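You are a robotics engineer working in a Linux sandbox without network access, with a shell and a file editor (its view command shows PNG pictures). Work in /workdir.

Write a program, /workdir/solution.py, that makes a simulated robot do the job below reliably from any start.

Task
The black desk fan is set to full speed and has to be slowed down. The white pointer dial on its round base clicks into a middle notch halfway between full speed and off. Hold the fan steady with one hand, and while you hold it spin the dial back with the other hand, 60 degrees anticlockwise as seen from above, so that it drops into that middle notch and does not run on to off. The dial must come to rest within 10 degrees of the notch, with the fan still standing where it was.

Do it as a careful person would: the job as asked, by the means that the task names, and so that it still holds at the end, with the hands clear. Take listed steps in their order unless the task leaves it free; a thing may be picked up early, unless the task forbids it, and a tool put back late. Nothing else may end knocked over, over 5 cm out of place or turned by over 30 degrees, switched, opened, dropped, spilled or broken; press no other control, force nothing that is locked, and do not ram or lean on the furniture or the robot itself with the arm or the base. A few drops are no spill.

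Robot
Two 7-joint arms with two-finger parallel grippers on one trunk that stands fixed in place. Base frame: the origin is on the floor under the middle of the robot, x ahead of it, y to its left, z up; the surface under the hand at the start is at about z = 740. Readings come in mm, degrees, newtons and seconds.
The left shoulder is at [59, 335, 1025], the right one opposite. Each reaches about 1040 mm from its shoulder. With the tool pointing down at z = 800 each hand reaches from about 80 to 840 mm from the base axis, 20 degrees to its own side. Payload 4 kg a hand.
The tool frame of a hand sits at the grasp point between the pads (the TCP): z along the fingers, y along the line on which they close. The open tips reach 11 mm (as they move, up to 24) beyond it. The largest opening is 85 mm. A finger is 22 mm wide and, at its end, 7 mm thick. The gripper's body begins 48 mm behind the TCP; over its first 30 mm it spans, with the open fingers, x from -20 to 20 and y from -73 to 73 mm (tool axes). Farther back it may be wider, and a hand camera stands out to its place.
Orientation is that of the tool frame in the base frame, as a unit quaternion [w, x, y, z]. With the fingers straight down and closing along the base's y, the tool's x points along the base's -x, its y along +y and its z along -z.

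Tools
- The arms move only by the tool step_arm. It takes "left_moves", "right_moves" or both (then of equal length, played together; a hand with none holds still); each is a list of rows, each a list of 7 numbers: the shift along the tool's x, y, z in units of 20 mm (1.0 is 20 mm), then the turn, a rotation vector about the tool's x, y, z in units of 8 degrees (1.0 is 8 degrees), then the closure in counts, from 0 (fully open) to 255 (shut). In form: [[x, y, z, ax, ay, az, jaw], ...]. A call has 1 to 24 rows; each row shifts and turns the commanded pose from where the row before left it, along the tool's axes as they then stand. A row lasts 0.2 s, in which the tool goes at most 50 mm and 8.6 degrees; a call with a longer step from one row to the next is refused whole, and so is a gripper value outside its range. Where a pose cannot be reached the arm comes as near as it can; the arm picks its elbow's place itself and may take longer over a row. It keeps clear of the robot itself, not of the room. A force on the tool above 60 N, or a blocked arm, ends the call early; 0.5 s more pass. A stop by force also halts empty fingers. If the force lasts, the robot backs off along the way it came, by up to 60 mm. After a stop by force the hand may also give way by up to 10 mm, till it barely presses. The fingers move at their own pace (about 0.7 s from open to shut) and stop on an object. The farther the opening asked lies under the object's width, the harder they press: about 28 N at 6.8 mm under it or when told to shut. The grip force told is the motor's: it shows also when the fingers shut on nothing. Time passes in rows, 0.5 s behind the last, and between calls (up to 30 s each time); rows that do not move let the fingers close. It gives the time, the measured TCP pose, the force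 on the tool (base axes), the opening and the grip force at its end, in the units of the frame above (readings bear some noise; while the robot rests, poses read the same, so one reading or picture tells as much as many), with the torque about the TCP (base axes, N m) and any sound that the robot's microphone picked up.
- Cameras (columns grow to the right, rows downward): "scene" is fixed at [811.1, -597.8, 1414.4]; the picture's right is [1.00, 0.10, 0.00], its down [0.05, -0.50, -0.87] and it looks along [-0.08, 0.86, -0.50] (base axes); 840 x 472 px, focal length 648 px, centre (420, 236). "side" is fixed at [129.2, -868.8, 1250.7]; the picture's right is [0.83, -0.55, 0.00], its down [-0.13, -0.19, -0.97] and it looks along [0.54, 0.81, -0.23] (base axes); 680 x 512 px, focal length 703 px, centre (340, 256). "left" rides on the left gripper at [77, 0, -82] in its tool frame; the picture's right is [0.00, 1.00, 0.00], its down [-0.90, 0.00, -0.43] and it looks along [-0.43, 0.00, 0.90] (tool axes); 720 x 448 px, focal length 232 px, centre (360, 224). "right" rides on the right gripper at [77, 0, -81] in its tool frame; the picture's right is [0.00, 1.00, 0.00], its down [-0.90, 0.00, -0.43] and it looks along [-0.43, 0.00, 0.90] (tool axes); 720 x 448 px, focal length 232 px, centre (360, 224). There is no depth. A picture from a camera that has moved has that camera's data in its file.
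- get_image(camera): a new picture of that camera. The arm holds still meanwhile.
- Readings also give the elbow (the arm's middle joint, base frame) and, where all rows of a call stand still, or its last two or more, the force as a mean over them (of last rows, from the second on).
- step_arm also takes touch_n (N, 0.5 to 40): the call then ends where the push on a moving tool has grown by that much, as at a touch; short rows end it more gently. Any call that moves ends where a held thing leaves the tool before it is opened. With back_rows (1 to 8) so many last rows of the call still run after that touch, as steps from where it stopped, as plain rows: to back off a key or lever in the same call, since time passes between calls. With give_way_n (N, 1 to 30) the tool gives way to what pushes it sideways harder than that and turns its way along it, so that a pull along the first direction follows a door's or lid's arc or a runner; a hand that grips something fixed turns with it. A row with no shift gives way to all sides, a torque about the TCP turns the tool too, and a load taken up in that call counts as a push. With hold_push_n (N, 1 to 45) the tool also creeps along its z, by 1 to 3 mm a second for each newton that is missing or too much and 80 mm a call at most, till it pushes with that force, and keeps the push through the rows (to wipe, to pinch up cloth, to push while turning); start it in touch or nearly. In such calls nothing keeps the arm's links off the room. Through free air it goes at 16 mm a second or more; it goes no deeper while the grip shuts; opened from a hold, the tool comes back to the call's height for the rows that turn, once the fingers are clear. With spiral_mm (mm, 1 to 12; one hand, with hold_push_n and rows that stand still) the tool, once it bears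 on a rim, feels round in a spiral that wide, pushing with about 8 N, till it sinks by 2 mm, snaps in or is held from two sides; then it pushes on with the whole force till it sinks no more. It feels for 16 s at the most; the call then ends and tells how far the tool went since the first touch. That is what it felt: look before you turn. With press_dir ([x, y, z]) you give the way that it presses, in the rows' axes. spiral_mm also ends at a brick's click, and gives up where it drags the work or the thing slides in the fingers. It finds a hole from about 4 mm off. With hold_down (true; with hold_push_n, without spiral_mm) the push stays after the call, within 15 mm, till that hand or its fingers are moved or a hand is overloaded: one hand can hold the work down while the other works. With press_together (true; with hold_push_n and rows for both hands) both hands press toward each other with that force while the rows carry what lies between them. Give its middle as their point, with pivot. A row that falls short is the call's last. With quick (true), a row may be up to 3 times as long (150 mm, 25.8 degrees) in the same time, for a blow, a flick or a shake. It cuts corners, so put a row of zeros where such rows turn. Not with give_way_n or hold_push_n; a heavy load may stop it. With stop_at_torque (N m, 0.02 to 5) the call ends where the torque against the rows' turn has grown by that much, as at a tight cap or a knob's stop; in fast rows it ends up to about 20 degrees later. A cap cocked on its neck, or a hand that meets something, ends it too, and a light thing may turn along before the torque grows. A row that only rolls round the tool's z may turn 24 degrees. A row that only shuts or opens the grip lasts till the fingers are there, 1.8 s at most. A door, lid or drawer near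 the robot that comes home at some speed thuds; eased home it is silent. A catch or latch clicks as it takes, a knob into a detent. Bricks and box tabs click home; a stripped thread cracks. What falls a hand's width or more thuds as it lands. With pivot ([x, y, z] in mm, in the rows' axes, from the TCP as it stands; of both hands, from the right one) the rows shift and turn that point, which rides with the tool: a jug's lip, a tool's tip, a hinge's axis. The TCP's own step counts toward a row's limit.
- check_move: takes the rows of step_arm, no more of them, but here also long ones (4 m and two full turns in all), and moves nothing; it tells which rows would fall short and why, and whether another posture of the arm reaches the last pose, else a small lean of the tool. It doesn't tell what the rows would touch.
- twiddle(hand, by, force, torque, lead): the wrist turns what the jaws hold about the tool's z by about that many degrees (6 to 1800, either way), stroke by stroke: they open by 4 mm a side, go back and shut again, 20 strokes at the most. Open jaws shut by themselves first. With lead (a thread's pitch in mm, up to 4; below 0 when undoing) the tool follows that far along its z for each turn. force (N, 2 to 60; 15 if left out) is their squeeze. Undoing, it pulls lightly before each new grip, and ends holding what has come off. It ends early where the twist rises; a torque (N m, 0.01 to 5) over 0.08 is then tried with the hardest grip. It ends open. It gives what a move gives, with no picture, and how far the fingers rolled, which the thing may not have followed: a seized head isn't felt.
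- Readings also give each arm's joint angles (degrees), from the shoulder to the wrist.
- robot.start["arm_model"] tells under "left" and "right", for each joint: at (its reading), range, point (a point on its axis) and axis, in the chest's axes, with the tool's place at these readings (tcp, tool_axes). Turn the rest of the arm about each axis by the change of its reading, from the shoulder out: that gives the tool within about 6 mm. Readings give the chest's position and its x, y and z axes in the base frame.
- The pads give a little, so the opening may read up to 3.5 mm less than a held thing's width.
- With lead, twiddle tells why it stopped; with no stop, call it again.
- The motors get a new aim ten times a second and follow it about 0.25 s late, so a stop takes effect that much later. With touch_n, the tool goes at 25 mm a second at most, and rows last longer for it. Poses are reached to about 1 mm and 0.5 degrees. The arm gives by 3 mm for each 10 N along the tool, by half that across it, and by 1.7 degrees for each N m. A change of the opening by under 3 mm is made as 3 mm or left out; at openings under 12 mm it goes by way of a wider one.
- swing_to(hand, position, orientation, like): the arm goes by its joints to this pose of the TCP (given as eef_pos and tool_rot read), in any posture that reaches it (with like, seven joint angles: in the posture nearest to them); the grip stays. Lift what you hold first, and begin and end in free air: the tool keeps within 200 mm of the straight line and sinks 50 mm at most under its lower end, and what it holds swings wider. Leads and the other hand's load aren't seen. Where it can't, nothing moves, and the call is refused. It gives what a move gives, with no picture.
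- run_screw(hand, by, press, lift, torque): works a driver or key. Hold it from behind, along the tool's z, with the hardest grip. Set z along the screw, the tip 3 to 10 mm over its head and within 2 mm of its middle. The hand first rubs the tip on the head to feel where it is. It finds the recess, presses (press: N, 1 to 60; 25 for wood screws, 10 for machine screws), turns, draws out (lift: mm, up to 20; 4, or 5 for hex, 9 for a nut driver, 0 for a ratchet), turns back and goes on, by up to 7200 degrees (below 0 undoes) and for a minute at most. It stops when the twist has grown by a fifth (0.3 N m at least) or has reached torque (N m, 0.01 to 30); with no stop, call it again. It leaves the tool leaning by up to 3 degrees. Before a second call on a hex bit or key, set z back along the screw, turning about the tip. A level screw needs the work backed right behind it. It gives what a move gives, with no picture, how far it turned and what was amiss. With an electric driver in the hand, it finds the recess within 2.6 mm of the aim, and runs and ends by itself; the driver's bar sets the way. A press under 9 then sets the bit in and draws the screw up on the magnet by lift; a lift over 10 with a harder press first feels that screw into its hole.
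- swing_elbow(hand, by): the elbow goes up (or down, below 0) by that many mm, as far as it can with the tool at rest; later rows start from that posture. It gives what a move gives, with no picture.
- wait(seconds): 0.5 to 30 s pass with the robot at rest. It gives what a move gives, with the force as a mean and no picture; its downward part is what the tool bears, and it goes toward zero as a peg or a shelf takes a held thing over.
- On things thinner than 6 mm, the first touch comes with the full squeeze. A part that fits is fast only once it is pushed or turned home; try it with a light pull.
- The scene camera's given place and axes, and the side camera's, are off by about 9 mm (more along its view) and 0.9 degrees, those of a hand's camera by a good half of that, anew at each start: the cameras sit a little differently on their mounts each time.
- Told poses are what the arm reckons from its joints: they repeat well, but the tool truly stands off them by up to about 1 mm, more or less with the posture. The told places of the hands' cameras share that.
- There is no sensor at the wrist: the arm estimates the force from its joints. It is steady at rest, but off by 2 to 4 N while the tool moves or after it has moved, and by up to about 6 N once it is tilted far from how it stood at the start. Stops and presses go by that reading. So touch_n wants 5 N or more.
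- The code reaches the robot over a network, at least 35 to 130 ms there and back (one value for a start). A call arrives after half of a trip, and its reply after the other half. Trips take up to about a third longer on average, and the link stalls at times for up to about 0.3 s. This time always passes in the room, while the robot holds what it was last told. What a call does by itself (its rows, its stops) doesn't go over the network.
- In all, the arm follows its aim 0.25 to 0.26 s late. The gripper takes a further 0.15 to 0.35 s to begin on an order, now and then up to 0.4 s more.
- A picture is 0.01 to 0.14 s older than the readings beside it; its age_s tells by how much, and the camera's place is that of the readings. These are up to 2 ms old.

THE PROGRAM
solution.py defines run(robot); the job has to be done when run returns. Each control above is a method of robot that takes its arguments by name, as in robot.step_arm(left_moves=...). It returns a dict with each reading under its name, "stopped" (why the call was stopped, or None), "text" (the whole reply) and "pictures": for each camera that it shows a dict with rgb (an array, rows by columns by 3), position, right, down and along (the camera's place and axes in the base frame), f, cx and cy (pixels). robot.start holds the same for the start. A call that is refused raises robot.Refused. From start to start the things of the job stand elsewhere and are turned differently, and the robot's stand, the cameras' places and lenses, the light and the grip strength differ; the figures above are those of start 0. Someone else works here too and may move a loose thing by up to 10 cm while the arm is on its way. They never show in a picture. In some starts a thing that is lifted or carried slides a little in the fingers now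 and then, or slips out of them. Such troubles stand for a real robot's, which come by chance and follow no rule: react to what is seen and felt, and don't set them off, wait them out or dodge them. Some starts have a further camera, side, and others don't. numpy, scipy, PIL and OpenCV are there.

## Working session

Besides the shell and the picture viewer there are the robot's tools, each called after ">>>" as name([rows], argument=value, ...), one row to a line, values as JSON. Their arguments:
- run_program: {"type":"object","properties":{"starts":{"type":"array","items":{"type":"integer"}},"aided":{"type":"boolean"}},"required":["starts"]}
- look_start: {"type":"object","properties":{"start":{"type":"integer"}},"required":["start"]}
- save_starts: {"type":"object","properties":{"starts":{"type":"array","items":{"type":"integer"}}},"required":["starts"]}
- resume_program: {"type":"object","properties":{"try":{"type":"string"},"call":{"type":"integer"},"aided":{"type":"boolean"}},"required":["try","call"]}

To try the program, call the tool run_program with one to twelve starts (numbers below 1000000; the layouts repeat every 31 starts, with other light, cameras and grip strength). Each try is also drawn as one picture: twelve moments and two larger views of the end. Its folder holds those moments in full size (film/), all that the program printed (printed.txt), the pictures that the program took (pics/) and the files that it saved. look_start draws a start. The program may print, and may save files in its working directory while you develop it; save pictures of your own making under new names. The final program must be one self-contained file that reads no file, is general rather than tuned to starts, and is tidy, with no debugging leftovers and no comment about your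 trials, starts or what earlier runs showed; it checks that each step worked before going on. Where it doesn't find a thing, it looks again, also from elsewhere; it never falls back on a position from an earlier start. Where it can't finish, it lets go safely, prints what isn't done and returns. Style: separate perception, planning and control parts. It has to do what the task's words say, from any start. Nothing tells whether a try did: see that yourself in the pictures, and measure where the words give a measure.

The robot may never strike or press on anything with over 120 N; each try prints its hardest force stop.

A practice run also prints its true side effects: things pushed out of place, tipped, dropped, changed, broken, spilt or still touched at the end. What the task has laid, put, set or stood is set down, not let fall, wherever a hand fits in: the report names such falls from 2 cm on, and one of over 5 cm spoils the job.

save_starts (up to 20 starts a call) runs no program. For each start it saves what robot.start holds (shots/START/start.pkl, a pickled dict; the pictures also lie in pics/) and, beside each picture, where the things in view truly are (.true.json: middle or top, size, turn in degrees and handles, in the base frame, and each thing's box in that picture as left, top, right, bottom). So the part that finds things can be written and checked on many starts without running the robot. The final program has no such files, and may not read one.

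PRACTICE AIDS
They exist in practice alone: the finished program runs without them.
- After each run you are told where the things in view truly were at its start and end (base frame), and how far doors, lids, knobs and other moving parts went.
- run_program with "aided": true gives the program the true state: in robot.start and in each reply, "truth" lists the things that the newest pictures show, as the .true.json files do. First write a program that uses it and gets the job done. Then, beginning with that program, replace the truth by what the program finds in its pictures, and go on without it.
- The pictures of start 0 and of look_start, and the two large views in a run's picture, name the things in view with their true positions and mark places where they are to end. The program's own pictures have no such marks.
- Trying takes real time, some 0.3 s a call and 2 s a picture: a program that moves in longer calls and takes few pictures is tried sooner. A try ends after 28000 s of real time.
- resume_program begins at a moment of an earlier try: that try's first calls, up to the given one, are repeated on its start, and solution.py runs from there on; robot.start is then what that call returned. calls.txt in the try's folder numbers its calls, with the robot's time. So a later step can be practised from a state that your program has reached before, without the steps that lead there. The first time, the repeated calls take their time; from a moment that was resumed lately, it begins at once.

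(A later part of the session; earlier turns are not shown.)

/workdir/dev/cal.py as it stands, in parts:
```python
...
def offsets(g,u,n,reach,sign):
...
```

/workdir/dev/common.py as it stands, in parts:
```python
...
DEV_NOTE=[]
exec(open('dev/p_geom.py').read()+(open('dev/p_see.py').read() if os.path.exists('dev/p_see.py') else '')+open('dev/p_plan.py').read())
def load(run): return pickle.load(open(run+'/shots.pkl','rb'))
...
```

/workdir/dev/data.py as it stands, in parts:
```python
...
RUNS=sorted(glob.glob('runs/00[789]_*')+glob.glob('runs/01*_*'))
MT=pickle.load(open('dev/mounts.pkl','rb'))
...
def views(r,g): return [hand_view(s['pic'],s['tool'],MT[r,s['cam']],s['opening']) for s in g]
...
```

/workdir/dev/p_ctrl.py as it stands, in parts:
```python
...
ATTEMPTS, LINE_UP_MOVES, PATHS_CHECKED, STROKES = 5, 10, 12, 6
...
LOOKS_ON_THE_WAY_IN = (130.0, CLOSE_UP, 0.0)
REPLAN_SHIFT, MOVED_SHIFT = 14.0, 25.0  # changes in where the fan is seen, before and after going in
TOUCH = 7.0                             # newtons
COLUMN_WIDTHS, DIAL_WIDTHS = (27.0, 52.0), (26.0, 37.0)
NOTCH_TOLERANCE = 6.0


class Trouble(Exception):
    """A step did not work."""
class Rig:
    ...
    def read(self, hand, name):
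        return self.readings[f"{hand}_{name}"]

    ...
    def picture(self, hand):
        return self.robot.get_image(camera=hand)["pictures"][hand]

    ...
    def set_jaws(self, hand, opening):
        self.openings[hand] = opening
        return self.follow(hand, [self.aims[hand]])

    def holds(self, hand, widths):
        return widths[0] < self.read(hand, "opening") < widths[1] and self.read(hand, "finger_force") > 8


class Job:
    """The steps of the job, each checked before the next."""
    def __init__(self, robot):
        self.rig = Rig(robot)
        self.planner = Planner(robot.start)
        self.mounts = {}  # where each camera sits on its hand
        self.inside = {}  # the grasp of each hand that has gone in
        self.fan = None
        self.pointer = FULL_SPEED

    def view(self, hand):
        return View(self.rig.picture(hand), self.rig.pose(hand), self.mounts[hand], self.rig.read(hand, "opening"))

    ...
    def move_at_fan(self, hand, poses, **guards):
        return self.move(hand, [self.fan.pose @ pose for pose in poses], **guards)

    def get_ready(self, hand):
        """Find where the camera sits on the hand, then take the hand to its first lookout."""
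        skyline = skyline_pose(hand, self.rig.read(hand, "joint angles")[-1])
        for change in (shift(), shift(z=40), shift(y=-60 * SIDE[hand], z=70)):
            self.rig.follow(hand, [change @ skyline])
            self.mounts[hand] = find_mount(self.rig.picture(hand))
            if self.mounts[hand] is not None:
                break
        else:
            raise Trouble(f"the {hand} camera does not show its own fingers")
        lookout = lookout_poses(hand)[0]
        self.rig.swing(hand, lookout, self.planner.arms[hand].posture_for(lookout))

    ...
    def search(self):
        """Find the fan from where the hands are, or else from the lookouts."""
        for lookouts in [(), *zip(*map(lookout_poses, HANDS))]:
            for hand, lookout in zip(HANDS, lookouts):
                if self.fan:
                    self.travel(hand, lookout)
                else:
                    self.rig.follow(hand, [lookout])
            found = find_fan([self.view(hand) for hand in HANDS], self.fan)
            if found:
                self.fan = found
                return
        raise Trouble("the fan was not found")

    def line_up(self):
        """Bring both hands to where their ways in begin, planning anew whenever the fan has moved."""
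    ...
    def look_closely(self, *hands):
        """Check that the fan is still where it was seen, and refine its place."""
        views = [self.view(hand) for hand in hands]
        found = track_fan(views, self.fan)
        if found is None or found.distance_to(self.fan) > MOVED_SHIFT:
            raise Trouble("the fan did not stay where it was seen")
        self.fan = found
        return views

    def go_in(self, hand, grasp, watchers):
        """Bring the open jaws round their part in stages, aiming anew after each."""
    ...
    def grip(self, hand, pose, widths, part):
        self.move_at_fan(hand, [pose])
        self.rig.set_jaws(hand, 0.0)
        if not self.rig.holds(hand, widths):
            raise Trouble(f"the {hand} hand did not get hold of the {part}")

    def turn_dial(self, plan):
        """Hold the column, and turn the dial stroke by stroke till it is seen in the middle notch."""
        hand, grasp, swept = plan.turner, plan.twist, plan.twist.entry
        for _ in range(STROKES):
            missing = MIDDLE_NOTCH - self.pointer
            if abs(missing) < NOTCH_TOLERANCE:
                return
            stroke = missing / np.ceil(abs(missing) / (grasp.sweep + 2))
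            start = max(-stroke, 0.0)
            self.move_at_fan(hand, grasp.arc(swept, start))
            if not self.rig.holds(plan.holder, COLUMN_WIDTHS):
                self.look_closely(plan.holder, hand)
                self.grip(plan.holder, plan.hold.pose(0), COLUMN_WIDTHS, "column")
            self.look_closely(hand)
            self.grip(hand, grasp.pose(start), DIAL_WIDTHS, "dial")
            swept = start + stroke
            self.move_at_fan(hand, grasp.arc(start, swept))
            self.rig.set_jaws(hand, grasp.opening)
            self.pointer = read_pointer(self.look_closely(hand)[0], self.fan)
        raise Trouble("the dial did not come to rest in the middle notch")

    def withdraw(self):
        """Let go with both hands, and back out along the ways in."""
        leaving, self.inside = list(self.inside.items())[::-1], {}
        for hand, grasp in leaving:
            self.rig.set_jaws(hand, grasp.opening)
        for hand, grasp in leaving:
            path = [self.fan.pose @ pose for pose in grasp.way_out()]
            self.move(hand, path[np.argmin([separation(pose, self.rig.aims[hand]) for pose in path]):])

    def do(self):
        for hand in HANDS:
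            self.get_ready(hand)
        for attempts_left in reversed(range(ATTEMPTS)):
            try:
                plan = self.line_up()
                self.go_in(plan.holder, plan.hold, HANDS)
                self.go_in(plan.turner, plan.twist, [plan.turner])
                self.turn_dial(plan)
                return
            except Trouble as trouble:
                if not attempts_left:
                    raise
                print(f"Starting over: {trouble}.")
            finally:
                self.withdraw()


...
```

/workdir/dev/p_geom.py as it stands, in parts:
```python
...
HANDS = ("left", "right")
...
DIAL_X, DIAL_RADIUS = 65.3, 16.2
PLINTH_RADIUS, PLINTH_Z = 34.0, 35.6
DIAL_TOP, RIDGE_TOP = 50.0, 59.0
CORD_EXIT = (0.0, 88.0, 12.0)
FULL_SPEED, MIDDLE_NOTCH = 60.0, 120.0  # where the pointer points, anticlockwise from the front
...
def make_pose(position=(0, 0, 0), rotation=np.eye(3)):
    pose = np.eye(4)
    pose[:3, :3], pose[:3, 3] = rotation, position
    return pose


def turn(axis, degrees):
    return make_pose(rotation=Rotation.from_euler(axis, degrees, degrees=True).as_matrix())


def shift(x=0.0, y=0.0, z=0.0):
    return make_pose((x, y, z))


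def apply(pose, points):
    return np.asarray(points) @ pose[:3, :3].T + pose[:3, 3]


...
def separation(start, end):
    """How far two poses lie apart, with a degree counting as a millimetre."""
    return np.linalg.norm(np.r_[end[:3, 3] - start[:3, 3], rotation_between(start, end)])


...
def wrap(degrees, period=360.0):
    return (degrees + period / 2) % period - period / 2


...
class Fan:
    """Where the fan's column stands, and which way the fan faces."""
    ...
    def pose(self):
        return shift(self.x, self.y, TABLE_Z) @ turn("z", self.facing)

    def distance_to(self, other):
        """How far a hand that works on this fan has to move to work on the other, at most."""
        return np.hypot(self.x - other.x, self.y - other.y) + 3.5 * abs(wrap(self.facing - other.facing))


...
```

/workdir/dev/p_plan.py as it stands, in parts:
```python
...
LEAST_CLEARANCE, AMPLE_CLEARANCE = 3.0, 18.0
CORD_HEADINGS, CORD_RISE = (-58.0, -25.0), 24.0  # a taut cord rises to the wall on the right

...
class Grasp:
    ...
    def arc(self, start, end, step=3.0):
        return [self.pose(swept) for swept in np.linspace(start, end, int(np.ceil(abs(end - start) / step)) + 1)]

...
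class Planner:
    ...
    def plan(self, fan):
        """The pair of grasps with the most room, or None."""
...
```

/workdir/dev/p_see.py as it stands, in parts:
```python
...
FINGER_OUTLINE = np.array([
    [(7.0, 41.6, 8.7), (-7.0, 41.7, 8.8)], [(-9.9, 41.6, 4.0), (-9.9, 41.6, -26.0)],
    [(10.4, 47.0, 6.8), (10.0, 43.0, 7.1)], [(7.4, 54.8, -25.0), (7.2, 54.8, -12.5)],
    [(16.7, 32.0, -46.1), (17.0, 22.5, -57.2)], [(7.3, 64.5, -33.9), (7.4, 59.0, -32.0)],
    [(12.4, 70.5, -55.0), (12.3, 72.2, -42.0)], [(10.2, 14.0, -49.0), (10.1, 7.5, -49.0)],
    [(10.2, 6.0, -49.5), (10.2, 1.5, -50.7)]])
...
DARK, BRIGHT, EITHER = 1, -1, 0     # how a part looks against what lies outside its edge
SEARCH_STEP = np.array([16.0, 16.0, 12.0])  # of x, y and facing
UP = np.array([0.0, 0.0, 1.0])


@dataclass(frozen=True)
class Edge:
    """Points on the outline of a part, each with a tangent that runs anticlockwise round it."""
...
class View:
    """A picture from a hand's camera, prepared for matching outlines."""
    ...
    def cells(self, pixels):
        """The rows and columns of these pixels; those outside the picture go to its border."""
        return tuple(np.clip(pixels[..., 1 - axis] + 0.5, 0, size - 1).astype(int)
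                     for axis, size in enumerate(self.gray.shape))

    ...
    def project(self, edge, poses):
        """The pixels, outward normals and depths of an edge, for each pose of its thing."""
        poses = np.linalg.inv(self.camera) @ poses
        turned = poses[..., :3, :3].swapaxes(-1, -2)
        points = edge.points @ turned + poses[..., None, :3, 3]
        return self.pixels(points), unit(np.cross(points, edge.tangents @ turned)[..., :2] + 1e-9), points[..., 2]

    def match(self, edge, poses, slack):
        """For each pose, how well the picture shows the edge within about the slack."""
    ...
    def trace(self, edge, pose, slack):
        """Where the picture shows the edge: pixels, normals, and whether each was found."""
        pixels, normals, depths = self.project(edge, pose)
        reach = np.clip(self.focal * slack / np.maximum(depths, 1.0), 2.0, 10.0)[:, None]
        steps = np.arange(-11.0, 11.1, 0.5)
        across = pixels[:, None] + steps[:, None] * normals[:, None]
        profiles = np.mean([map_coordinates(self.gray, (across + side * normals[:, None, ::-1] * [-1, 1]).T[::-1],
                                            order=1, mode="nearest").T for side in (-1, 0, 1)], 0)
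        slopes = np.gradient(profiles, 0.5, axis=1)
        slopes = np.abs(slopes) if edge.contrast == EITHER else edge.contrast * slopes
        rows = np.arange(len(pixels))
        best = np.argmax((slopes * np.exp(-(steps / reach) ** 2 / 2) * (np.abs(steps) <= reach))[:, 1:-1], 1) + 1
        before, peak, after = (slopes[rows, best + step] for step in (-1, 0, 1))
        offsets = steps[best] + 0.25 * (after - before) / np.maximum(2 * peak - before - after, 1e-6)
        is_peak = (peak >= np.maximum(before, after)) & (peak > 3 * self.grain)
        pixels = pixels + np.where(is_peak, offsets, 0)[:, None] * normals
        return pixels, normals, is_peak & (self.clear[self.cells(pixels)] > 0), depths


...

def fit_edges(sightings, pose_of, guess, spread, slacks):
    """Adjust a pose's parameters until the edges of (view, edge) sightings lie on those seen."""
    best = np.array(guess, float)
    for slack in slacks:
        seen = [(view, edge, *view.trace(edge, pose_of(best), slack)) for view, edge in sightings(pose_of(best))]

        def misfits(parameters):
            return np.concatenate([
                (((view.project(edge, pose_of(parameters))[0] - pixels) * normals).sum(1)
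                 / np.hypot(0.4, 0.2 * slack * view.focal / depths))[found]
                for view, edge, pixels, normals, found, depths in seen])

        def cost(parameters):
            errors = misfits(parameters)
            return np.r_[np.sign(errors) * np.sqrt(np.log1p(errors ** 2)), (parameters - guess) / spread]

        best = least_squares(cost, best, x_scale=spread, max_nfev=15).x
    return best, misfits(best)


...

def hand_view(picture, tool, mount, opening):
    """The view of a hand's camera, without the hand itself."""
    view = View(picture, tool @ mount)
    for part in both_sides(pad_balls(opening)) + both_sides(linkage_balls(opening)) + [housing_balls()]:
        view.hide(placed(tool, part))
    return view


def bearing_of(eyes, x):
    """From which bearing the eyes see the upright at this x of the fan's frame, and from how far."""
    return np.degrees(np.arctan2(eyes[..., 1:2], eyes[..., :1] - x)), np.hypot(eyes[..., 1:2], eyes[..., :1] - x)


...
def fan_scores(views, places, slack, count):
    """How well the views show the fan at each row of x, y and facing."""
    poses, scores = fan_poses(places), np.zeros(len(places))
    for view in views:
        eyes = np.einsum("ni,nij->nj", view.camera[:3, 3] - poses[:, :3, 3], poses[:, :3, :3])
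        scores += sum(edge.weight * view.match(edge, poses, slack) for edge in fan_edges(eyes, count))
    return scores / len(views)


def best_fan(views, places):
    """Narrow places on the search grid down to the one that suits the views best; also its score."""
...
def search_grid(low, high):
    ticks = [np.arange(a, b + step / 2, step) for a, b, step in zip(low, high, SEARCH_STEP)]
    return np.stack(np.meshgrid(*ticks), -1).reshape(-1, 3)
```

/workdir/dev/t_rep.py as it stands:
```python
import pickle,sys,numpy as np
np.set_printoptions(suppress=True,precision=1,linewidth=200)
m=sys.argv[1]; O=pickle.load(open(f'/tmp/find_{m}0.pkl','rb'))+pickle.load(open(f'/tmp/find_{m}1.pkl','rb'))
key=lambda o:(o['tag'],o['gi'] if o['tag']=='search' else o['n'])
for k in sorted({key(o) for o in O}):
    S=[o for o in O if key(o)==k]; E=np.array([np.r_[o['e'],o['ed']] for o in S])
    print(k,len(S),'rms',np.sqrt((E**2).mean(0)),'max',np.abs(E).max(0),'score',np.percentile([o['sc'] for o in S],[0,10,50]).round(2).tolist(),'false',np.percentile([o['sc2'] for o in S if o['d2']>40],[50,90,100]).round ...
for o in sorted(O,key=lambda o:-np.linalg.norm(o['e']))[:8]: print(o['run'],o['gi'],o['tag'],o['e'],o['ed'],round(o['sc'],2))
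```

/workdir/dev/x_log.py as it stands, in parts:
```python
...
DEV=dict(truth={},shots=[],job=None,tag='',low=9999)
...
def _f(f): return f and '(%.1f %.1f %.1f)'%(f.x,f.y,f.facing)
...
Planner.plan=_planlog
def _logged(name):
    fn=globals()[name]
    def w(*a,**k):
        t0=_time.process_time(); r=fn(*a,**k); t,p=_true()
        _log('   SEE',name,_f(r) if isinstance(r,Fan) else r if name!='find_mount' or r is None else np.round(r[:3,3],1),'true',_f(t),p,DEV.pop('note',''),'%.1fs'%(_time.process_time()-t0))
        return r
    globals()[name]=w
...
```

```bash
cd /workdir; sleep 20; ls /tmp/find_global*; python dev/t_rep.py global; python dev/t_rep.py local;  python dev/t_rep.py track
```

```text
/tmp/find_global0.pkl
/tmp/find_global1.pkl
('search', 0) 32 rms [1.5 2.1 1.4 1.3 1.9] max [3.7 4.3 3.1 4.3 4.1] score [2.8, 2.96, 3.24] false [1.0, 1.34, 1.83] t 5.1
('search', 1) 32 rms [1.  1.6 1.8 1.5 2.1] max [2.6 4.7 4.1 4.  4.8] score [2.27, 2.82, 3.37] false [0.88, 1.27, 1.6] t 5.0
('search', 2) 30 rms [0.6 0.9 0.7 0.7 1.1] max [1.7 2.2 1.5 1.6 2.5] score [2.55, 3.04, 3.49] false [0.96, 1.31, 1.51] t 5.0
007_start20 1 search [ 1.4 -4.7 -2.9] [ 0.2 -1.6] 3.56
007_start20 0 search [ 2.4 -3.2 -2.9] [ 1.2 -0.1] 3.13
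010_start28 0 search [ 2.2 -4.1 -0.8] [ 1.9 -3.3] 3.26
007_start29 1 search [ 1.2  2.8 -3.5] [-2.2  4.8] 2.94
010_start30 0 search [ 0.5 -4.3 -1.5] [-0.8 -3.2] 3.02
010_start15 0 search [-3.7  2.2  1.2] [-4.3  1. ] 3.31
010_start18 0 search [ 1.9 -2.9 -2.6] [-1.  -3.6] 3.24
008_start3 0 search [ 1.1 -4.2 -0.1] [ 1.1 -4.1] 2.92
('search', 0) 32 rms [1.5 2.1 1.4 1.3 2. ] max [3.7 4.3 2.9 4.3 4.2] score [2.8, 2.96, 3.24] false [1.0, 1.34, 1.83] t 0.8
('search', 1) 32 rms [0.9 1.7 1.6 1.4 2. ] max [2.1 4.7 3.5 4.  4.4] score [2.27, 2.82, 3.38] false [0.88, 1.27, 1.6] t 0.8
('search', 2) 30 rms [0.6 1.  0.7 0.7 1.1] max [1.7 2.2 1.5 1.6 2.5] score [2.55, 3.04, 3.49] false [0.96, 1.31, 1.51] t 0.8
007_start20 1 search [ 1.4 -4.7 -2.9] [ 0.2 -1.6] 3.56
007_start20 0 search [ 2.4 -3.2 -2.9] [ 1.2 -0.1] 3.13
010_start28 0 search [ 2.2 -4.1 -0.8] [ 1.9 -3.3] 3.26
010_start30 0 search [ 0.5 -4.3 -1.5] [-0.8 -3.2] 3.02
010_start15 0 search [-3.7  2.2  1.2] [-4.3  1. ] 3.31
010_start18 0 search [ 1.9 -2.9 -2.5] [-0.9 -3.6] 3.24
007_start29 1 search [ 1.2  2.8 -2.9] [-1.6  4.4] 2.93
008_start3 0 search [ 0.1 -4.2  0. ] [ 0.1 -4.2] 2.92
('go_in_col', 2) 90 rms [0.6 1.1 0.9 1.  1.3] max [2.2 4.2 3.4 2.6 3.8] score [1.96, 2.21, 2.56] false [0.77, 0.98, 1.24] t 0.8
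('go_in_dial', 1) 90 rms [0.7 0.9 0.5 0.6 0.8] max [1.9 2.8 1.1 1.8 2.8] score [2.21, 2.4, 2.91] false [0.91, 1.32, 1.86] t 0.4
('turn_dial', 1) 52 rms [0.7 0.8 0.6 0.5 0.7] max [1.5 2.4 1.6 1.3 2.4] score [2.15, 2.28, 2.53] false [0.76, 1.2, 1.68] t 0.4
('turn_dial', 2) 10 rms [1.  1.1 0.5 1.  1.1] max [2.7 2.7 0.8 3.1 2. ] score [1.57, 1.66, 1.87] false [0.6, 0.68, 0.69] t 0.8
010_start15 1 go_in_col [-1.7  4.2  0.6] [-2.   3.6] 2.41
010_start15 2 go_in_col [-2.2  3.2  0.8] [-2.6  2.5] 2.17
010_start15 6 turn_dial [-2.7  2.7  0.8] [-3.1  2. ] 1.57
010_start15 0 go_in_col [-2.2  2.7  0. ] [-2.2  2.7] 3.08
009_start26 1 go_in_col [-0.6 -0.   3.4] [ 1.8 -3. ] 2.27
010_start22 3 go_in_dial [ 0.5 -2.8 -0.2] [ 0.8 -2.8] 3.11
010_start3 0 go_in_col [-0.4 -0.7  2.8] [ 0.3 -3.8] 2.71
010_start18 0 go_in_col [ 0.4 -1.4 -2.1] [-1.9 -2. ] 2.52
```

```bash
cd /workdir; export OMP_NUM_THREADS=1; cp dev/p_see.py dev/p_see_v1.py; cp dev/p_ctrl.py dev/p_ctrl_v1.py; python - <<'EOF'
s=open('dev/p_see.py').read()
a=s.index('def fit_edges'); b=s.index('def hand_view')
s=s[:a]+'''def straight_edges(lines, count, contrast):
    """An edge of straight lines, each given by its two ends."""
    starts, ends = np.swapaxes(lines, 0, 1)
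    return Edge(np.linspace(starts, ends, count).reshape(-1, 3), np.tile(ends - starts, (count, 1)), contrast)


def find_mount(picture, tool):
    """Where the camera truly sits in the tool's frame, from the open fingers in its picture, or None."""
    axes = np.transpose([picture["right"], picture["down"], picture["along"]])
    told = np.linalg.inv(tool) @ make_pose(picture["position"], axes)
    view = View(picture, told)
    outline = straight_edges(np.vstack([FINGER_OUTLINE, FINGER_OUTLINE[:, ::-1] * [1, -1, 1]]), 8, DARK)
    shifts = np.array(list(product(np.arange(-18.0, 19.0, 2.0), repeat=3)))
    guess = np.r_[shifts[np.argmax(view.match(outline, np.array([shift(*step) for step in shifts]), 1.0))], 0, 0, 0]

    def fingers(offsets):
        spin = make_pose(rotation=Rotation.from_rotvec(offsets[3:], degrees=True).as_matrix())
        return shift(*(offsets[:3] + told[:3, 3])) @ spin @ shift(*-told[:3, 3])

    def misfits(offsets, pixels, normals, found, spreads):
        return (((view.project(outline, fingers(offsets))[0] - pixels) * normals).sum(1) / spreads)[found]

    def cost(offsets, *traced):
        errors = misfits(offsets, *traced)
        return np.r_[np.sign(errors) * np.sqrt(np.log1p(errors ** 2)), (offsets - guess) / MOUNT_SPREAD]

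    best = guess
    for slack in (2.0, 1.0, 0.5):
        traced = view.trace(outline, fingers(best), slack)
        best = least_squares(cost, best, x_scale=MOUNT_SPREAD, max_nfev=15, args=traced).x
    fitting = np.count_nonzero(np.abs(misfits(best, *traced)) < 1.5)
    return np.linalg.inv(fingers(best)) @ told if fitting > 0.4 * len(outline.points) else None


'''+s[b:]
s=s.replace('''"""Where the picture shows the edge: pixels, normals, and whether each was found."""''','''"""Where the picture shows the edge: pixels, normals, whether each was found, and how closely."""''')
s=s.replace('''        return pixels, normals, is_peak & (self.clear[self.cells(pixels)] > 0), depths
''','''        found = is_peak & (self.clear[self.cells(pixels)] > 0)
        return pixels, normals, found, np.hypot(0.4, 0.2 * slack * self.focal / depths)
''')
s=s.replace('''SEARCH_STEP = np.array([16.0, 16.0, 12.0])  # of x, y and facing
''','''MOUNT_SPREAD = np.repeat([4.0, 0.3], 3)     # of a camera's shift and turn on its mount
SEARCH_STEP = np.array([16.0, 16.0, 12.0])  # of x, y and facing
SEARCH_RANGE = (420, -380, 0), (1040, 380, 348)
FOUND_SCORE, TRACKED_SCORE, POINTER_SCORE = 2.4, 1.5, 0.35
MOVED_SHIFT = 25.0  # a fan seen farther than this from its last place has moved
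''')
s=s.replace("return scores / len(views)","return scores / np.sqrt(len(views))")
s+='''

def find_fan(views):
    """The fan, anywhere within the arms' reach, or None."""
    fan, score = best_fan(views, search_grid(*SEARCH_RANGE))
    return fan if score > FOUND_SCORE else None


def track_fan(views, last, least_score=TRACKED_SCORE):
    """The fan, if it still stands about where it was last seen, or None."""
    place = np.array([last.x, last.y, last.facing])
    fan, score = best_fan(views, search_grid(place - 2 * SEARCH_STEP, place + 2 * SEARCH_STEP))
    return fan if score > least_score and fan.distance_to(last) < MOVED_SHIFT else None


def read_pointer(view, fan):
    """Where the dial's pointer points, from the edges of its ridge, or None."""
    half = RIDGE_WIDTH / 2
    ridge = straight_edges([[(-12, y, z), (12, y, z)]
                            for y, z in ((-half, RIDGE_TOP), (half, RIDGE_TOP), (half, DIAL_TOP))], 16, EITHER)
    eye = apply(np.linalg.inv(fan.pose), view.camera[:3, 3])
    angles = bearing_of(eye, DIAL_X)[0] + np.arange(-180.0, 0.0)  # these turn the ridge's +y side to the eye
    poses = np.array([fan.pose @ shift(DIAL_X) @ turn("z", angle) for angle in angles])
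    nudges = np.array([shift(x, y) for x, y in product(np.linspace(-1.5, 1.5, 7), repeat=2)])
    scores = view.match(ridge, nudges[:, None] @ poses, 0.5).max(0)
    if scores.max() < POINTER_SCORE:
        return None
    return MIDDLE_NOTCH + wrap(angles[np.argmax(scores)] - MIDDLE_NOTCH, 180.0)
'''
open('dev/p_see.py','w').write(s)
g=open('dev/p_geom.py').read()
g=g.replace("DIAL_TOP, RIDGE_TOP = 50.0, 59.0","DIAL_TOP, RIDGE_TOP, RIDGE_WIDTH = 50.0, 59.0, 8.0")
open('dev/p_geom.py','w').write(g)

c=open('dev/p_ctrl.py').read()
c=c.replace('''REPLAN_SHIFT, MOVED_SHIFT = 14.0, 25.0  # changes in where the fan is seen, before and after going in
TOUCH = 7.0                             # newtons
''','''REPLAN_SHIFT = 14.0  # a fan seen farther than this from where it was planned for gets a new plan
TOUCH = 7.0          # newtons
''')
c=c.replace('''        return View(self.rig.picture(hand), self.rig.pose(hand), self.mounts[hand], self.rig.read(hand, "opening"))''','''        return hand_view(self.rig.picture(hand), self.rig.pose(hand), self.mounts[hand],
                         self.rig.read(hand, "opening"))''')
c=c.replace("find_mount(self.rig.picture(hand))","find_mount(self.rig.picture(hand), self.rig.pose(hand))")
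c=c.replace('''            found = find_fan([self.view(hand) for hand in HANDS], self.fan)
''','''            views = [self.view(hand) for hand in HANDS]
            found = (self.fan and track_fan(views, self.fan, FOUND_SCORE)) or find_fan(views)
''')
c=c.replace("if found is None or found.distance_to(self.fan) > MOVED_SHIFT:","if found is None:")
c=c.replace("        self.pointer = FULL_SPEED\n","")
a=c.index('    def turn_dial'); b=c.index('    def withdraw')
c=c[:a]+'''    def look_at_pointer(self, hand, grasp, swept):
        """Where the pointer points, and from what part of the hand's sweep that was seen."""
        for place in (swept, grasp.sweep / 2, 0.0, grasp.sweep):
            if place != swept:
                self.move_at_fan(hand, grasp.arc(swept, place))
            swept = place
            pointer = read_pointer(self.look_closely(hand)[0], self.fan)
            if pointer is not None:
                return pointer, swept
        raise Trouble("the dial's pointer cannot be made out")

    def turn_dial(self, plan):
        """Hold the column, and turn the dial stroke by stroke till it is seen in the middle notch."""
        hand, grasp, swept = plan.turner, plan.twist, plan.twist.entry
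        for strokes_left in reversed(range(STROKES + 1)):
            pointer, swept = self.look_at_pointer(hand, grasp, swept)
            stroke = next_stroke(pointer, grasp.sweep)
            if not stroke:
                return
            if not strokes_left:
                raise Trouble("the dial did not come to rest in the middle notch")
            start = max(-stroke, 0.0)
            self.move_at_fan(hand, grasp.arc(swept, start))
            if not self.rig.holds(plan.holder, COLUMN_WIDTHS):
                self.look_closely(plan.holder, hand)
                self.grip(plan.holder, plan.hold.pose(0), COLUMN_WIDTHS, "column")
            self.look_closely(hand)
            self.grip(hand, grasp.pose(start), DIAL_WIDTHS, "dial")
            swept = start + stroke
            self.move_at_fan(hand, grasp.arc(start, swept))
            self.rig.set_jaws(hand, grasp.opening)

'''+c[b:]
c=c.replace("NOTCH_TOLERANCE = 6.0\n","")
open('dev/p_ctrl.py','w').write(c)

p=open('dev/p_plan.py').read()
p=p.replace('''CORD_HEADINGS, CORD_RISE''','''NOTCH_TOLERANCE = 6.0                      # a pointer seen this near to a notch rests in it
CORD_HEADINGS, CORD_RISE''',1)
p=p.replace('''@dataclass(frozen=True)
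class Plan:''','''def next_stroke(pointer, sweep):
    """How far to turn the dial next, in equal strokes that fit the sweep; 0 once it is in the middle notch."""
    missing = MIDDLE_NOTCH - (FULL_SPEED if abs(pointer - FULL_SPEED) < NOTCH_TOLERANCE else pointer)
    return missing / np.ceil(abs(missing) / (sweep + 2)) if abs(missing) > NOTCH_TOLERANCE else 0.0


@dataclass(frozen=True)
class Plan:''')
open('dev/p_plan.py','w').write(p)
EOF
cat > dev/t_all.py <<'EOF'
exec(open('dev/data.py').read())
E=[]
for r in RUNS[::3]:
    for s in load(r):
        if s['tag']=='get_ready':
            M=find_mount(s['pic'],s['tool']); E.append(separation(M,MT[r,s['cam']]))
print(np.round(E,2))
e=[]
for r,s,T,f,p in pickle.load(open('/tmp/ptr.pkl','rb')):
    v=views(r,[s])[0]; f=track_fan([v],Fan(*T)); e.append(read_pointer(v,f)-p)
print(np.round(e,1))
EOF
python dev/t_all.py & python dev/t_plan.py; wait
```

```text
[0.   0.   0.   0.   0.   0.   0.   0.   0.   0.   0.01 0.   0.   0.
 0.   0.   0.   0.   0.   0.   0.   0.  ]
[ 0.  -2.1 -0.6 -0.1  1.7 -0.9 -1.  -0.4  1.1  0.7 -2.4 -1.1 -1.6  0.5
 -1.1 -0.2 -0.9 -0.3 -0.2 -0.5 -0.  -0.9 -0.7 -0.2 -0.  -0.8 -0.1  0.6
 -0.5 -0.5 -0.2 -1.1  1.9 -0.7  1.2 -1.2  0.2 -3.1  0.8  3.   1.4  0.7
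 -0.1 -1.7 -0.1 -0.1 -0.9 -1.2  0.  -0.7  0.2 -0.9]
2.8915233612060547 524 452
left 507.79250049685197 [ 318.  598. 1374.] [-73.  11. -32.  92. 127. -83. -81.]
left 660.9874609207602 [ 526.  612. 1402.] [-35.  34.  -9.  52. 130. -98. -90.]
left 506.9139081154868 [ 349.  389. 1437.] [  42.   -6.   48.   95.  148.  -54. -128.]
right 515.6257857643217 [ 333. -598. 1374.] [-68.  12. -29.  91. 128. -87. -78.]
right 670.3388011284298 [ 551. -591. 1402.] [ -31.   36.   -8.   48.  130. -101.  -90.]
right 521.0109059741427 [ 375. -380. 1437.] [ -72.    5.  -68.   89.  145.  -59. -120.]
8 781 95 74 hold right 140.0 0 100 0.0 sw 0 cl 29 cord 12 rm 172 | twist 32.0 32 12 en 0.0 sw 15 cl 14 cord 38 rm 39 gap 25 t 2.0 [[122, 122, 31, 19, 1179, 0.7], [126, 150, 15, 15, 1168, 0.3]]
27 909 30 74 hold right 152.0 0 108 0.0 sw 0 cl 22 cord 12 rm 59 | twist 52.0 32 8 en 0.0 sw 0 cl 8 cord 21 rm 19 gap 22 t 1.8 [[111, 111, 30, 17, 1176, 0.7], [146, 146, 22, 17, 1173, 0.5]]
22 859 48 98 hold right 140.0 0 108 0.0 sw 0 cl 27 cord 1 rm 61 | twist 20.0 32 15 en 0.0 sw 0 cl 17 cord 51 rm 61 gap 34 t 2.2 [[117, 117, 29, 17, 1176, 0.6], [173, 175, 21, 16, 1171, 0.4]]
25 822 -3 100 hold right 128.0 0 108 0.0 sw 0 cl 22 cord 9 rm 141 | twist 8.0 32 18 en 0.0 sw 0 cl 19 cord 63 rm 54 gap 34 t 2.2 [[127, 127, 30, 16, 1174, 0.5], [182, 184, 21, 16, 1171, 0.4]]
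16 797 78 103 hold right 132.0 0 108 0.0 sw 0 cl 23 cord 6 rm 124 | twist 0.0 60 12 en 0.0 sw 15 cl 16 cord 43 rm 42 gap 23 t 1.5 [[123, 123, 30, 17, 1176, 0.5], [164, 180, 15, 15, 1168, 0.3]]
5 772 31 129 hold right 116.0 0 108 0.0 sw 0 cl 17 cord 12 rm 116 | twist -36.0 60 18 en 0.0 sw 0 cl 19 cord 75 rm 49 gap 38 t 1.5 [[115, 115, 23, 16, 1174, 0.4], [159, 159, 15, 17, 1173, 0.3]]
19 775 64 145 hold right 108.0 0 100 0.0 sw 0 cl 17 cord 7 rm 69 | twist -44.0 60 18 en 0.0 sw 0 cl 18 cord 75 rm 102 gap 31 t 1.5 [[110, 110, 23, 17, 1175, 0.4], [151, 151, 15, 16, 1171, 0.3]]
0 834 67 149 hold right 104.0 5 90 8.0 sw 0 cl 18 cord 11 rm 16 | twist -44.0 60 18 en 0.0 sw 0 cl 18 cord 75 rm 68 gap 27 t 1.4 [[111, 111, 23, 18, 1177, 0.5], [145, 151, 15, 16, 1171, 0.3]]
15 842 58 154 hold right 92.0 3 85 16.0 sw 0 cl 17 cord 9 rm 39 | twist -52.0 60 15 en 0.0 sw 0 cl 17 cord 77 rm 46 gap 21 t 1.9 [[102, 102, 29, 18, 1176, 0.6], [137, 144, 15, 17, 1173, 0.3]]
2 754 29 157 hold right 104.0 5 90 8.0 sw 0 cl 18 cord 6 rm 56 | twist -44.0 60 18 en 0.0 sw 0 cl 18 cord 75 rm 193 gap 27 t 1.7 [[105, 111, 22, 17, 1175, 0.4], [147, 151, 22, 14, 1166, 0.4]]
13 786 53 171 hold right 88.0 0 90 16.0 sw 0 cl 14 cord 6 rm 27 | twist -52.0 60 15 en 0.0 sw 0 cl 17 cord 77 rm 192 gap 22 t 2.1 [[98, 98, 23, 18, 1177, 0.5], [139, 144, 22, 14, 1165, 0.4]]
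23 789 81 172 hold right 88.0 0 90 16.0 sw 0 cl 14 cord 6 rm 15 | twist -52.0 60 15 en 0.0 sw 0 cl 17 cord 77 rm 193 gap 22 t 1.9 [[98, 98, 23, 19, 1178, 0.5], [134, 144, 22, 14, 1165, 0.4]]
14 789 100 173 hold right 88.0 0 90 16.0 sw 0 cl 14 cord 6 rm 7 | twist -52.0 60 15 en 0.0 sw 0 cl 17 cord 77 rm 197 gap 22 t 2.0 [[98, 98, 27, 19, 1178, 0.6], [130, 144, 22, 14, 1165, 0.3]]
1 787 26 177 hold right 84.0 0 90 16.0 sw 0 cl 11 cord 8 rm 18 | twist -60.0 60 12 en 0.0 sw 0 cl 16 cord 79 rm 179 gap 23 t 1.8 [[97, 97, 22, 19, 1191, 0.5], [137, 139, 22, 15, 1168, 0.4]]
3 726 100 191 hold left -100.0 3 85 -8.0 sw 15 cl 17 cord 84 rm 25 | twist -16.0 60 18 en 60 sw 0 cl 18 cord 59 rm 170 gap 20 t 2.5 [[99, 99, 15, 16, 1172, 0.2], [151, 151, 31, 15, 1169, 0.3]]
28 771 87 201 hold left -104.0 0 90 -0.0 sw 0 cl 16 cord 84 rm 19 | twist -16.0 60 18 en 60 sw 0 cl 18 cord 59 rm 173 gap 21 t 2.3 [[108, 112, 14, 19, 1178, 0.2], [151, 151, 30, 15, 1169, 0.3]]
20 774 134 202 hold left -104.0 0 90 -0.0 sw 15 cl 16 cord 84 rm 13 | twist -16.0 60 18 en 60 sw 0 cl 18 cord 59 rm 155 gap 21 t 1.3 [[99, 99, 14, 16, 1172, 0.1], [151, 151, 30, 16, 1171, 0.4]]
10 563 17 208 hold left -136.0 3 85 -0.0 sw 0 cl 20 cord 68 rm 76 | twist 28.0 32 12 en 32 sw 0 cl 16 cord 43 rm 258 gap 29 t 2.4 [[123, 133, 22, 19, 1178, 0.6], [139, 139, 22, 15, 1168, 0.4]]
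26 761 132 218 hold left -108.0 0 90 -0.0 sw 0 cl 19 cord 82 rm 93 | twist -20.0 60 18 en 60 sw 0 cl 19 cord 63 rm 110 gap 22 t 2.2 [[115, 115, 13, 17, 1175, 0.2], [155, 155, 29, 16, 1171, 0.3]]
30 711 118 231 hold left -108.0 0 90 -0.0 sw 0 cl 19 cord 82 rm 206 | twist -20.0 60 18 en 60 sw 0 cl 19 cord 63 rm 87 gap 22 t 2.1 [[115, 115, 21, 15, 1170, 0.2], [155, 155, 23, 17, 1173, 0.2]]
9 887 73 235 hold left -108.0 0 90 -0.0 sw 0 cl 19 cord 82 rm 60 | twist -20.0 32 18 en 32 sw 0 cl 19 cord 76 rm 37 gap 22 t 1.5 [[115, 115, 22, 17, 1175, 0.2], [182, 182, 23, 17, 1173, 0.2]]
29 584 68 242 hold left -164.0 3 85 -0.0 sw 0 cl 20 cord 62 rm 86 | twist -44.0 60 18 en 60 sw 0 cl 18 cord 75 rm 272 gap 25 t 2.5 [[109, 122, 15, 18, 1176, 0.2], [176, 178, 23, 14, 1166, 0.2]]
21 726 134 259 hold left -164.0 3 85 -0.0 sw 15 cl 20 cord 62 rm 42 | twist -52.0 60 15 en 60 sw 0 cl 17 cord 77 rm 62 gap 25 t 1.1 [[126, 126, 12, 16, 1172, 0.1], [183, 183, 23, 18, 1175, 0.2]]
11 700 48 262 hold left -172.0 3 85 -0.0 sw 0 cl 20 cord 62 rm 52 | twist -52.0 60 15 en 60 sw 0 cl 17 cord 77 rm 73 gap 29 t 0.8 [[121, 122, 16, 18, 1176, 0.2], [183, 183, 22, 17, 1173, 0.2]]
17 906 93 262 hold left -144.0 5 90 -0.0 sw 0 cl 28 cord 68 rm 7 | twist -60.0 32 12 en 32 sw 0 cl 16 cord 89 rm 43 gap 18 t 1.7 [[124, 124, 21, 17, 1175, 0.5], [168, 168, 29, 17, 1173, 0.6]]
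4 718 167 264 hold left -164.0 3 85 -0.0 sw 15 cl 20 cord 62 rm 71 | twist -52.0 60 15 en 60 sw 0 cl 17 cord 77 rm 33 gap 25 t 2.0 [[125, 126, 12, 15, 1170, 0.3], [183, 183, 29, 18, 1175, 0.6]]
12 850 96 275 hold left -160.0 3 85 -0.0 sw 0 cl 20 cord 62 rm 42 | twist -60.0 32 12 en 32 sw 0 cl 16 cord 82 rm 27 gap 23 t 1.2 [[117, 122, 20, 17, 1174, 0.5], [168, 168, 23, 17, 1173, 0.4]]
6 699 150 277 hold left -164.0 3 85 -0.0 sw 0 cl 20 cord 62 rm 167 | twist -64.0 60 12 en 60 sw 0 cl 14 cord 74 rm 31 gap 25 t 1.8 [[121, 122, 12, 15, 1170, 0.2], [183, 183, 23, 19, 1177, 0.5]]
7 772 15 281 hold left -180.0 3 85 -0.0 sw 0 cl 20 cord 59 rm 47 | twist -52.0 32 15 en 32 sw 0 cl 17 cord 74 rm 31 gap 33 t 1.3 [[113, 123, 21, 18, 1176, 0.4], [158, 175, 21, 17, 1173, 0.5]]
24 745 140 282 hold left -172.0 3 85 -0.0 sw 0 cl 20 cord 62 rm 110 | twist -52.0 32 15 en 32 sw 0 cl 17 cord 74 rm 44 gap 29 t 0.8 [[122, 122, 12, 16, 1172, 0.1], [175, 175, 23, 18, 1175, 0.3]]
18 803 26 285 hold left -176.0 3 85 -0.0 sw 0 cl 20 cord 62 rm 59 | twist -64.0 32 10 en 32 sw 0 cl 15 cord 75 rm 33 gap 29 t 0.7 [[118, 122, 21, 17, 1174, 0.2], [159, 165, 21, 17, 1173, 0.2]]
```

```bash
cd /workdir; python - <<'EOF'
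c=open('dev/p_ctrl.py').read()
a=c.index('    def do(self)')
c=c[:a]+'''    def attempt(self):
        """Go in with both hands, set the dial and come out again; return where the fan stood."""
        try:
            plan = self.line_up()
            stood = self.fan
            self.go_in(plan.holder, plan.hold, HANDS)
            self.go_in(plan.turner, plan.twist, [plan.turner])
            self.turn_dial(plan)
            return stood
        finally:
            self.withdraw()

    def check_place(self, stood):
        self.search()
        if self.fan.distance_to(stood) > DISPLACED_SHIFT:
            raise Trouble("the dial is in the middle notch, but the fan no longer stands where it was")

    def do(self):
        for hand in HANDS:
            self.get_ready(hand)
        for attempts_left in reversed(range(ATTEMPTS)):
            try:
                stood = self.attempt()
                break
            except Trouble as trouble:
                if not attempts_left:
                    raise
                print(f"Starting over: {trouble}.")
        self.check_place(stood)


def run(robot):
    try:
        Job(robot).do()
    except Trouble as trouble:
        print(f"The job is not done as asked: {trouble}.")
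    else:
        print("The dial is in the middle notch, the fan stands where it was, and the hands are clear.")
'''
c=c.replace('''REPLAN_SHIFT = 14.0  # a fan seen farther than this from where it was planned for gets a new plan
TOUCH = 7.0          # newtons
''','''REPLAN_SHIFT = 14.0     # a fan seen farther than this from where it was planned for gets a new plan
DISPLACED_SHIFT = 50.0  # a fan that ends farther than this from where it stood is out of place
TOUCH = 7.0             # newtons
''')
open('dev/p_ctrl.py','w').write(c)
x=open('dev/x_log.py').read()
x=x.replace("def _logged(name):","""_bf=best_fan
def best_fan(v,p):
    f,s=_bf(v,p); DEV['note']='score %.2f %s'%(s,_f(f)); return f,s
def _logged(name):""")
open('dev/x_log.py','w').write(x)
EOF
cat > dev/build.sh <<'EOF'
cd /workdir; if [ "$1" = dev ]; then cat dev/p_geom.py dev/p_see.py dev/p_plan.py dev/p_ctrl.py dev/x_log.py > solution.py; else cat dev/p_geom.py dev/p_see.py dev/p_plan.py dev/p_ctrl.py > solution.py; fi; python -c "import solution"
EOF
sh dev/build.sh dev
```

```text
(no output)
```

>>> run_program(starts=[54,56,39,58,48,45], aided=true)

```text
start 54: the program ran to its end; ended at 123 s after 67 calls; force stops 0; side effects: none; picture: runs/011_start54/film.png
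truly, at the start (base frame, mm): desk fan middle [794.0, 80.0, 939.0], turned -98.0 degrees; desk fan speed dial middle [724.0, 90.0, 787.0], turned to 120.0 degrees (shut 0.0, open 120.0); desk fan vanes middle [753.0, 86.0, 1005.0], turned to 46427.5 degrees (shut 0.0, open 180.0); dusty fan vane middle [503.0, -330.0, 742.0], turned -92.0 degrees; rust-spotted fan vane middle [639.0, -330.0, 742.0], turned -89.0 degrees; plain brown fan vane middle [760.0, -330.0, 742.0], turned -90.0 degrees
truly, at the end (base frame, mm): desk fan middle [792.0, 80.0, 939.0], turned -98.0 degrees; desk fan speed dial middle [722.0, 90.0, 787.0], turned to 60.0 degrees (shut 0.0, open 120.0); desk fan cord middle [920.0, -79.0, 782.0]; plain brown fan vane middle [760.0, -330.0, 742.0], turned -90.0 degrees; desk fan vanes middle [750.0, 86.0, 1005.0], turned to 526863.9 degrees (shut 0.0, open 180.0); rust-spotted fan vane middle [639.0, -330.0, 742.0], turned -89.0 degrees; desk fan plug middle [1037.0, -130.0, 930.0], turned -90.0 degrees; dusty fan vane middle [503.0, -330.0, 742.0], turned -92.0 degrees
truly, parts that move: desk fan speed dial turns from 0 (shut) to 120 (open) degrees: 120 at the start, 59.9 to 120 on the way, 60 at the end; desk fan vanes turns from 0 (shut) to 180 (open) degrees: 46427.5 at the start, 46427.5 to 526864 on the way, 526864 at the end
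The dial is in the middle notch, the fan stands where it was, and the hands are clear.
lowest elbow 973.9 plans 1 clicks 1

start 56: the program ran to its end; ended at 137 s after 71 calls; force stops 0; side effects: none; picture: runs/011_start56/film.png
truly, at the start (base frame, mm): desk fan middle [823.0, -8.0, 939.0], turned -170.0 degrees; desk fan speed dial middle [811.0, 61.0, 787.0], turned to 120.0 degrees (shut 0.0, open 120.0); desk fan vanes middle [816.0, 33.0, 1005.0], turned to 47945.0 degrees (shut 0.0, open 180.0); dusty fan vane middle [503.0, -380.0, 742.0], turned -92.0 degrees; rust-spotted fan vane middle [639.0, -380.0, 742.0], turned -89.0 degrees; plain brown fan vane middle [760.0, -380.0, 742.0], turned -90.0 degrees; desk fan cord middle [878.0, -111.0, 804.0]
truly, at the end (base frame, mm): desk fan middle [822.0, -8.0, 939.0], turned -170.0 degrees; desk fan speed dial middle [811.0, 61.0, 787.0], turned to 60.1 degrees (shut 0.0, open 120.0); desk fan cord middle [877.0, -112.0, 804.0]; desk fan vanes middle [816.0, 33.0, 1005.0], turned to 555689.4 degrees (shut 0.0, open 180.0); rust-spotted fan vane middle [639.0, -380.0, 742.0], turned -89.0 degrees; plain brown fan vane middle [760.0, -380.0, 742.0], turned -90.0 degrees; dusty fan vane middle [503.0, -380.0, 742.0], turned -92.0 degrees; desk fan plug middle [1037.0, -180.0, 930.0], turned -90.0 degrees
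truly, parts that move: desk fan speed dial turns from 0 (shut) to 120 (open) degrees: 120 at the start, 60.1 to 120 on the way, 60.1 at the end; desk fan vanes turns from 0 (shut) to 180 (open) degrees: 47945 at the start, 47945 to 555689 on the way, 555689 at the end
The dial is in the middle notch, the fan stands where it was, and the hands are clear.
lowest elbow 1068.1 plans 1 clicks 1

start 39: the program ran to its end; ended at 131 s after 80 calls; force stops 0; side effects: none; picture: runs/011_start39/film.png
truly, at the start (base frame, mm): desk fan middle [780.0, 90.0, 939.0], turned 164.0 degrees; desk fan speed dial middle [799.0, 157.0, 787.0], turned to 120.0 degrees (shut 0.0, open 120.0); rust-spotted fan vane middle [539.0, -330.0, 742.0], turned -89.0 degrees; dusty fan vane middle [403.0, -330.0, 742.0], turned -92.0 degrees; plain brown fan vane middle [660.0, -330.0, 742.0], turned -90.0 degrees; desk fan cord middle [799.0, -7.0, 818.0]; desk fan vanes middle [791.0, 130.0, 1005.0], turned to 47607.8 degrees (shut 0.0, open 180.0)
truly, at the end (base frame, mm): desk fan middle [780.0, 90.0, 939.0], turned 164.0 degrees; desk fan speed dial middle [799.0, 157.0, 787.0], turned to 60.1 degrees (shut 0.0, open 120.0); desk fan cord middle [799.0, -7.0, 818.0]; desk fan vanes middle [791.0, 130.0, 1005.0], turned to 538947.2 degrees (shut 0.0, open 180.0); plain brown fan vane middle [660.0, -330.0, 742.0], turned -90.0 degrees; rust-spotted fan vane middle [539.0, -330.0, 742.0], turned -89.0 degrees; desk fan plug middle [937.0, -130.0, 930.0], turned -90.0 degrees; dusty fan vane middle [403.0, -330.0, 742.0], turned -92.0 degrees
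truly, parts that move: desk fan speed dial turns from 0 (shut) to 120 (open) degrees: 120 at the start, 60.1 to 120 on the way, 60.1 at the end; desk fan vanes turns from 0 (shut) to 180 (open) degrees: 47607.8 at the start, 47607.8 to 538947 on the way, 538947 at the end
The dial is in the middle notch, the fan stands where it was, and the hands are clear.
lowest elbow 1037.9 plans 2 clicks 1

start 58: the program ran to its end; ended at 124 s after 71 calls; force stops 0; side effects: none; picture: runs/011_start58/film.png
truly, at the start (base frame, mm): desk fan middle [907.0, 25.0, 939.0], turned 164.0 degrees; desk fan speed dial middle [927.0, 93.0, 787.0], turned to 120.0 degrees (shut 0.0, open 120.0); dusty fan vane middle [503.0, -430.0, 742.0], turned -92.0 degrees; rust-spotted fan vane middle [639.0, -430.0, 742.0], turned -89.0 degrees; plain brown fan vane middle [760.0, -430.0, 742.0], turned -90.0 degrees
truly, at the end (base frame, mm): desk fan middle [908.0, 24.0, 939.0], turned 166.0 degrees; desk fan speed dial middle [924.0, 92.0, 787.0], turned to 59.9 degrees (shut 0.0, open 120.0); desk fan cord middle [914.0, -92.0, 818.0]; desk fan vanes middle [918.0, 64.0, 1005.0], turned to 510862.6 degrees (shut 0.0, open 180.0); desk fan plug middle [1037.0, -230.0, 930.0], turned -90.0 degrees; plain brown fan vane middle [760.0, -430.0, 742.0], turned -90.0 degrees; rust-spotted fan vane middle [639.0, -430.0, 742.0], turned -89.0 degrees; dusty fan vane middle [503.0, -430.0, 742.0], turned -92.0 degrees
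truly, parts that move: desk fan speed dial turns from 0 (shut) to 120 (open) degrees: 120 at the start, 59.7 to 120 on the way, 59.9 at the end; desk fan vanes turns from 0 (shut) to 180 (open) degrees: 236329 at the start, 236329 to 510863 on the way, 510863 at the end
The dial is in the middle notch, the fan stands where it was, and the hands are clear.
lowest elbow 1007.0 plans 1 clicks 1

start 48: the program ran to its end; ended at 128 s after 69 calls; force stops 0; side effects: none; picture: runs/011_start48/film.png
truly, at the start (base frame, mm): desk fan middle [907.0, 98.0, 939.0], turned -8.0 degrees; desk fan speed dial middle [897.0, 28.0, 787.0], turned to 120.0 degrees (shut 0.0, open 120.0); dusty fan vane middle [503.0, -380.0, 742.0], turned -92.0 degrees; rust-spotted fan vane middle [639.0, -380.0, 742.0], turned -89.0 degrees; plain brown fan vane middle [760.0, -380.0, 742.0], turned -90.0 degrees; desk fan vanes middle [901.0, 56.0, 1005.0], turned to 47945.1 degrees (shut 0.0, open 180.0)
truly, at the end (base frame, mm): desk fan middle [907.0, 98.0, 939.0], turned -8.0 degrees; desk fan speed dial middle [897.0, 28.0, 787.0], turned to 60.2 degrees (shut 0.0, open 120.0); plain brown fan vane middle [760.0, -380.0, 742.0], turned -90.0 degrees; desk fan plug middle [1037.0, -180.0, 930.0], turned -90.0 degrees; desk fan cord middle [1026.0, -65.0, 777.0]; desk fan vanes middle [901.0, 56.0, 1005.0], turned to 528986.1 degrees (shut 0.0, open 180.0); rust-spotted fan vane middle [639.0, -380.0, 742.0], turned -89.0 degrees; dusty fan vane middle [503.0, -380.0, 742.0], turned -92.0 degrees
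truly, parts that move: desk fan speed dial turns from 0 (shut) to 120 (open) degrees: 120 at the start, 60.2 to 120 on the way, 60.2 at the end; desk fan vanes turns from 0 (shut) to 180 (open) degrees: 47945.1 at the start, 47945.1 to 528986 on the way, 528986 at the end
The dial is in the middle notch, the fan stands where it was, and the hands are clear.
lowest elbow 1011.1 plans 1 clicks 1

start 45: the program ran to its end; ended at 129 s after 66 calls; force stops 0; side effects: none; picture: runs/011_start45/film.png
truly, at the start (base frame, mm): desk fan middle [794.0, 99.0, 939.0], turned -97.0 degrees; desk fan speed dial middle [724.0, 109.0, 787.0], turned to 120.0 degrees (shut 0.0, open 120.0); desk fan vanes middle [753.0, 105.0, 1005.0], turned to 47017.7 degrees (shut 0.0, open 180.0); dusty fan vane middle [453.0, -380.0, 742.0], turned -92.0 degrees; rust-spotted fan vane middle [589.0, -380.0, 742.0], turned -89.0 degrees
truly, at the end (base frame, mm): desk fan middle [791.0, 99.0, 939.0], turned -96.0 degrees; desk fan speed dial middle [722.0, 106.0, 787.0], turned to 59.9 degrees (shut 0.0, open 120.0); desk fan cord middle [899.0, -96.0, 781.0]; desk fan vanes middle [750.0, 103.0, 1005.0], turned to 546691.3 degrees (shut 0.0, open 180.0); desk fan plug middle [987.0, -180.0, 930.0], turned -90.0 degrees; plain brown fan vane middle [710.0, -380.0, 742.0], turned -90.0 degrees; rust-spotted fan vane middle [589.0, -380.0, 742.0], turned -89.0 degrees; dusty fan vane middle [453.0, -380.0, 742.0], turned -92.0 degrees
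truly, parts that move: desk fan speed dial turns from 0 (shut) to 120 (open) degrees: 120 at the start, 59.3 to 120 on the way, 59.9 at the end; desk fan vanes turns from 0 (shut) to 180 (open) degrees: 47017.7 at the start, 47017.7 to 546691 on the way, 546691 at the end
The dial is in the middle notch, the fan stands where it was, and the hands are clear.
lowest elbow 1000.1 plans 1 clicks 1
```

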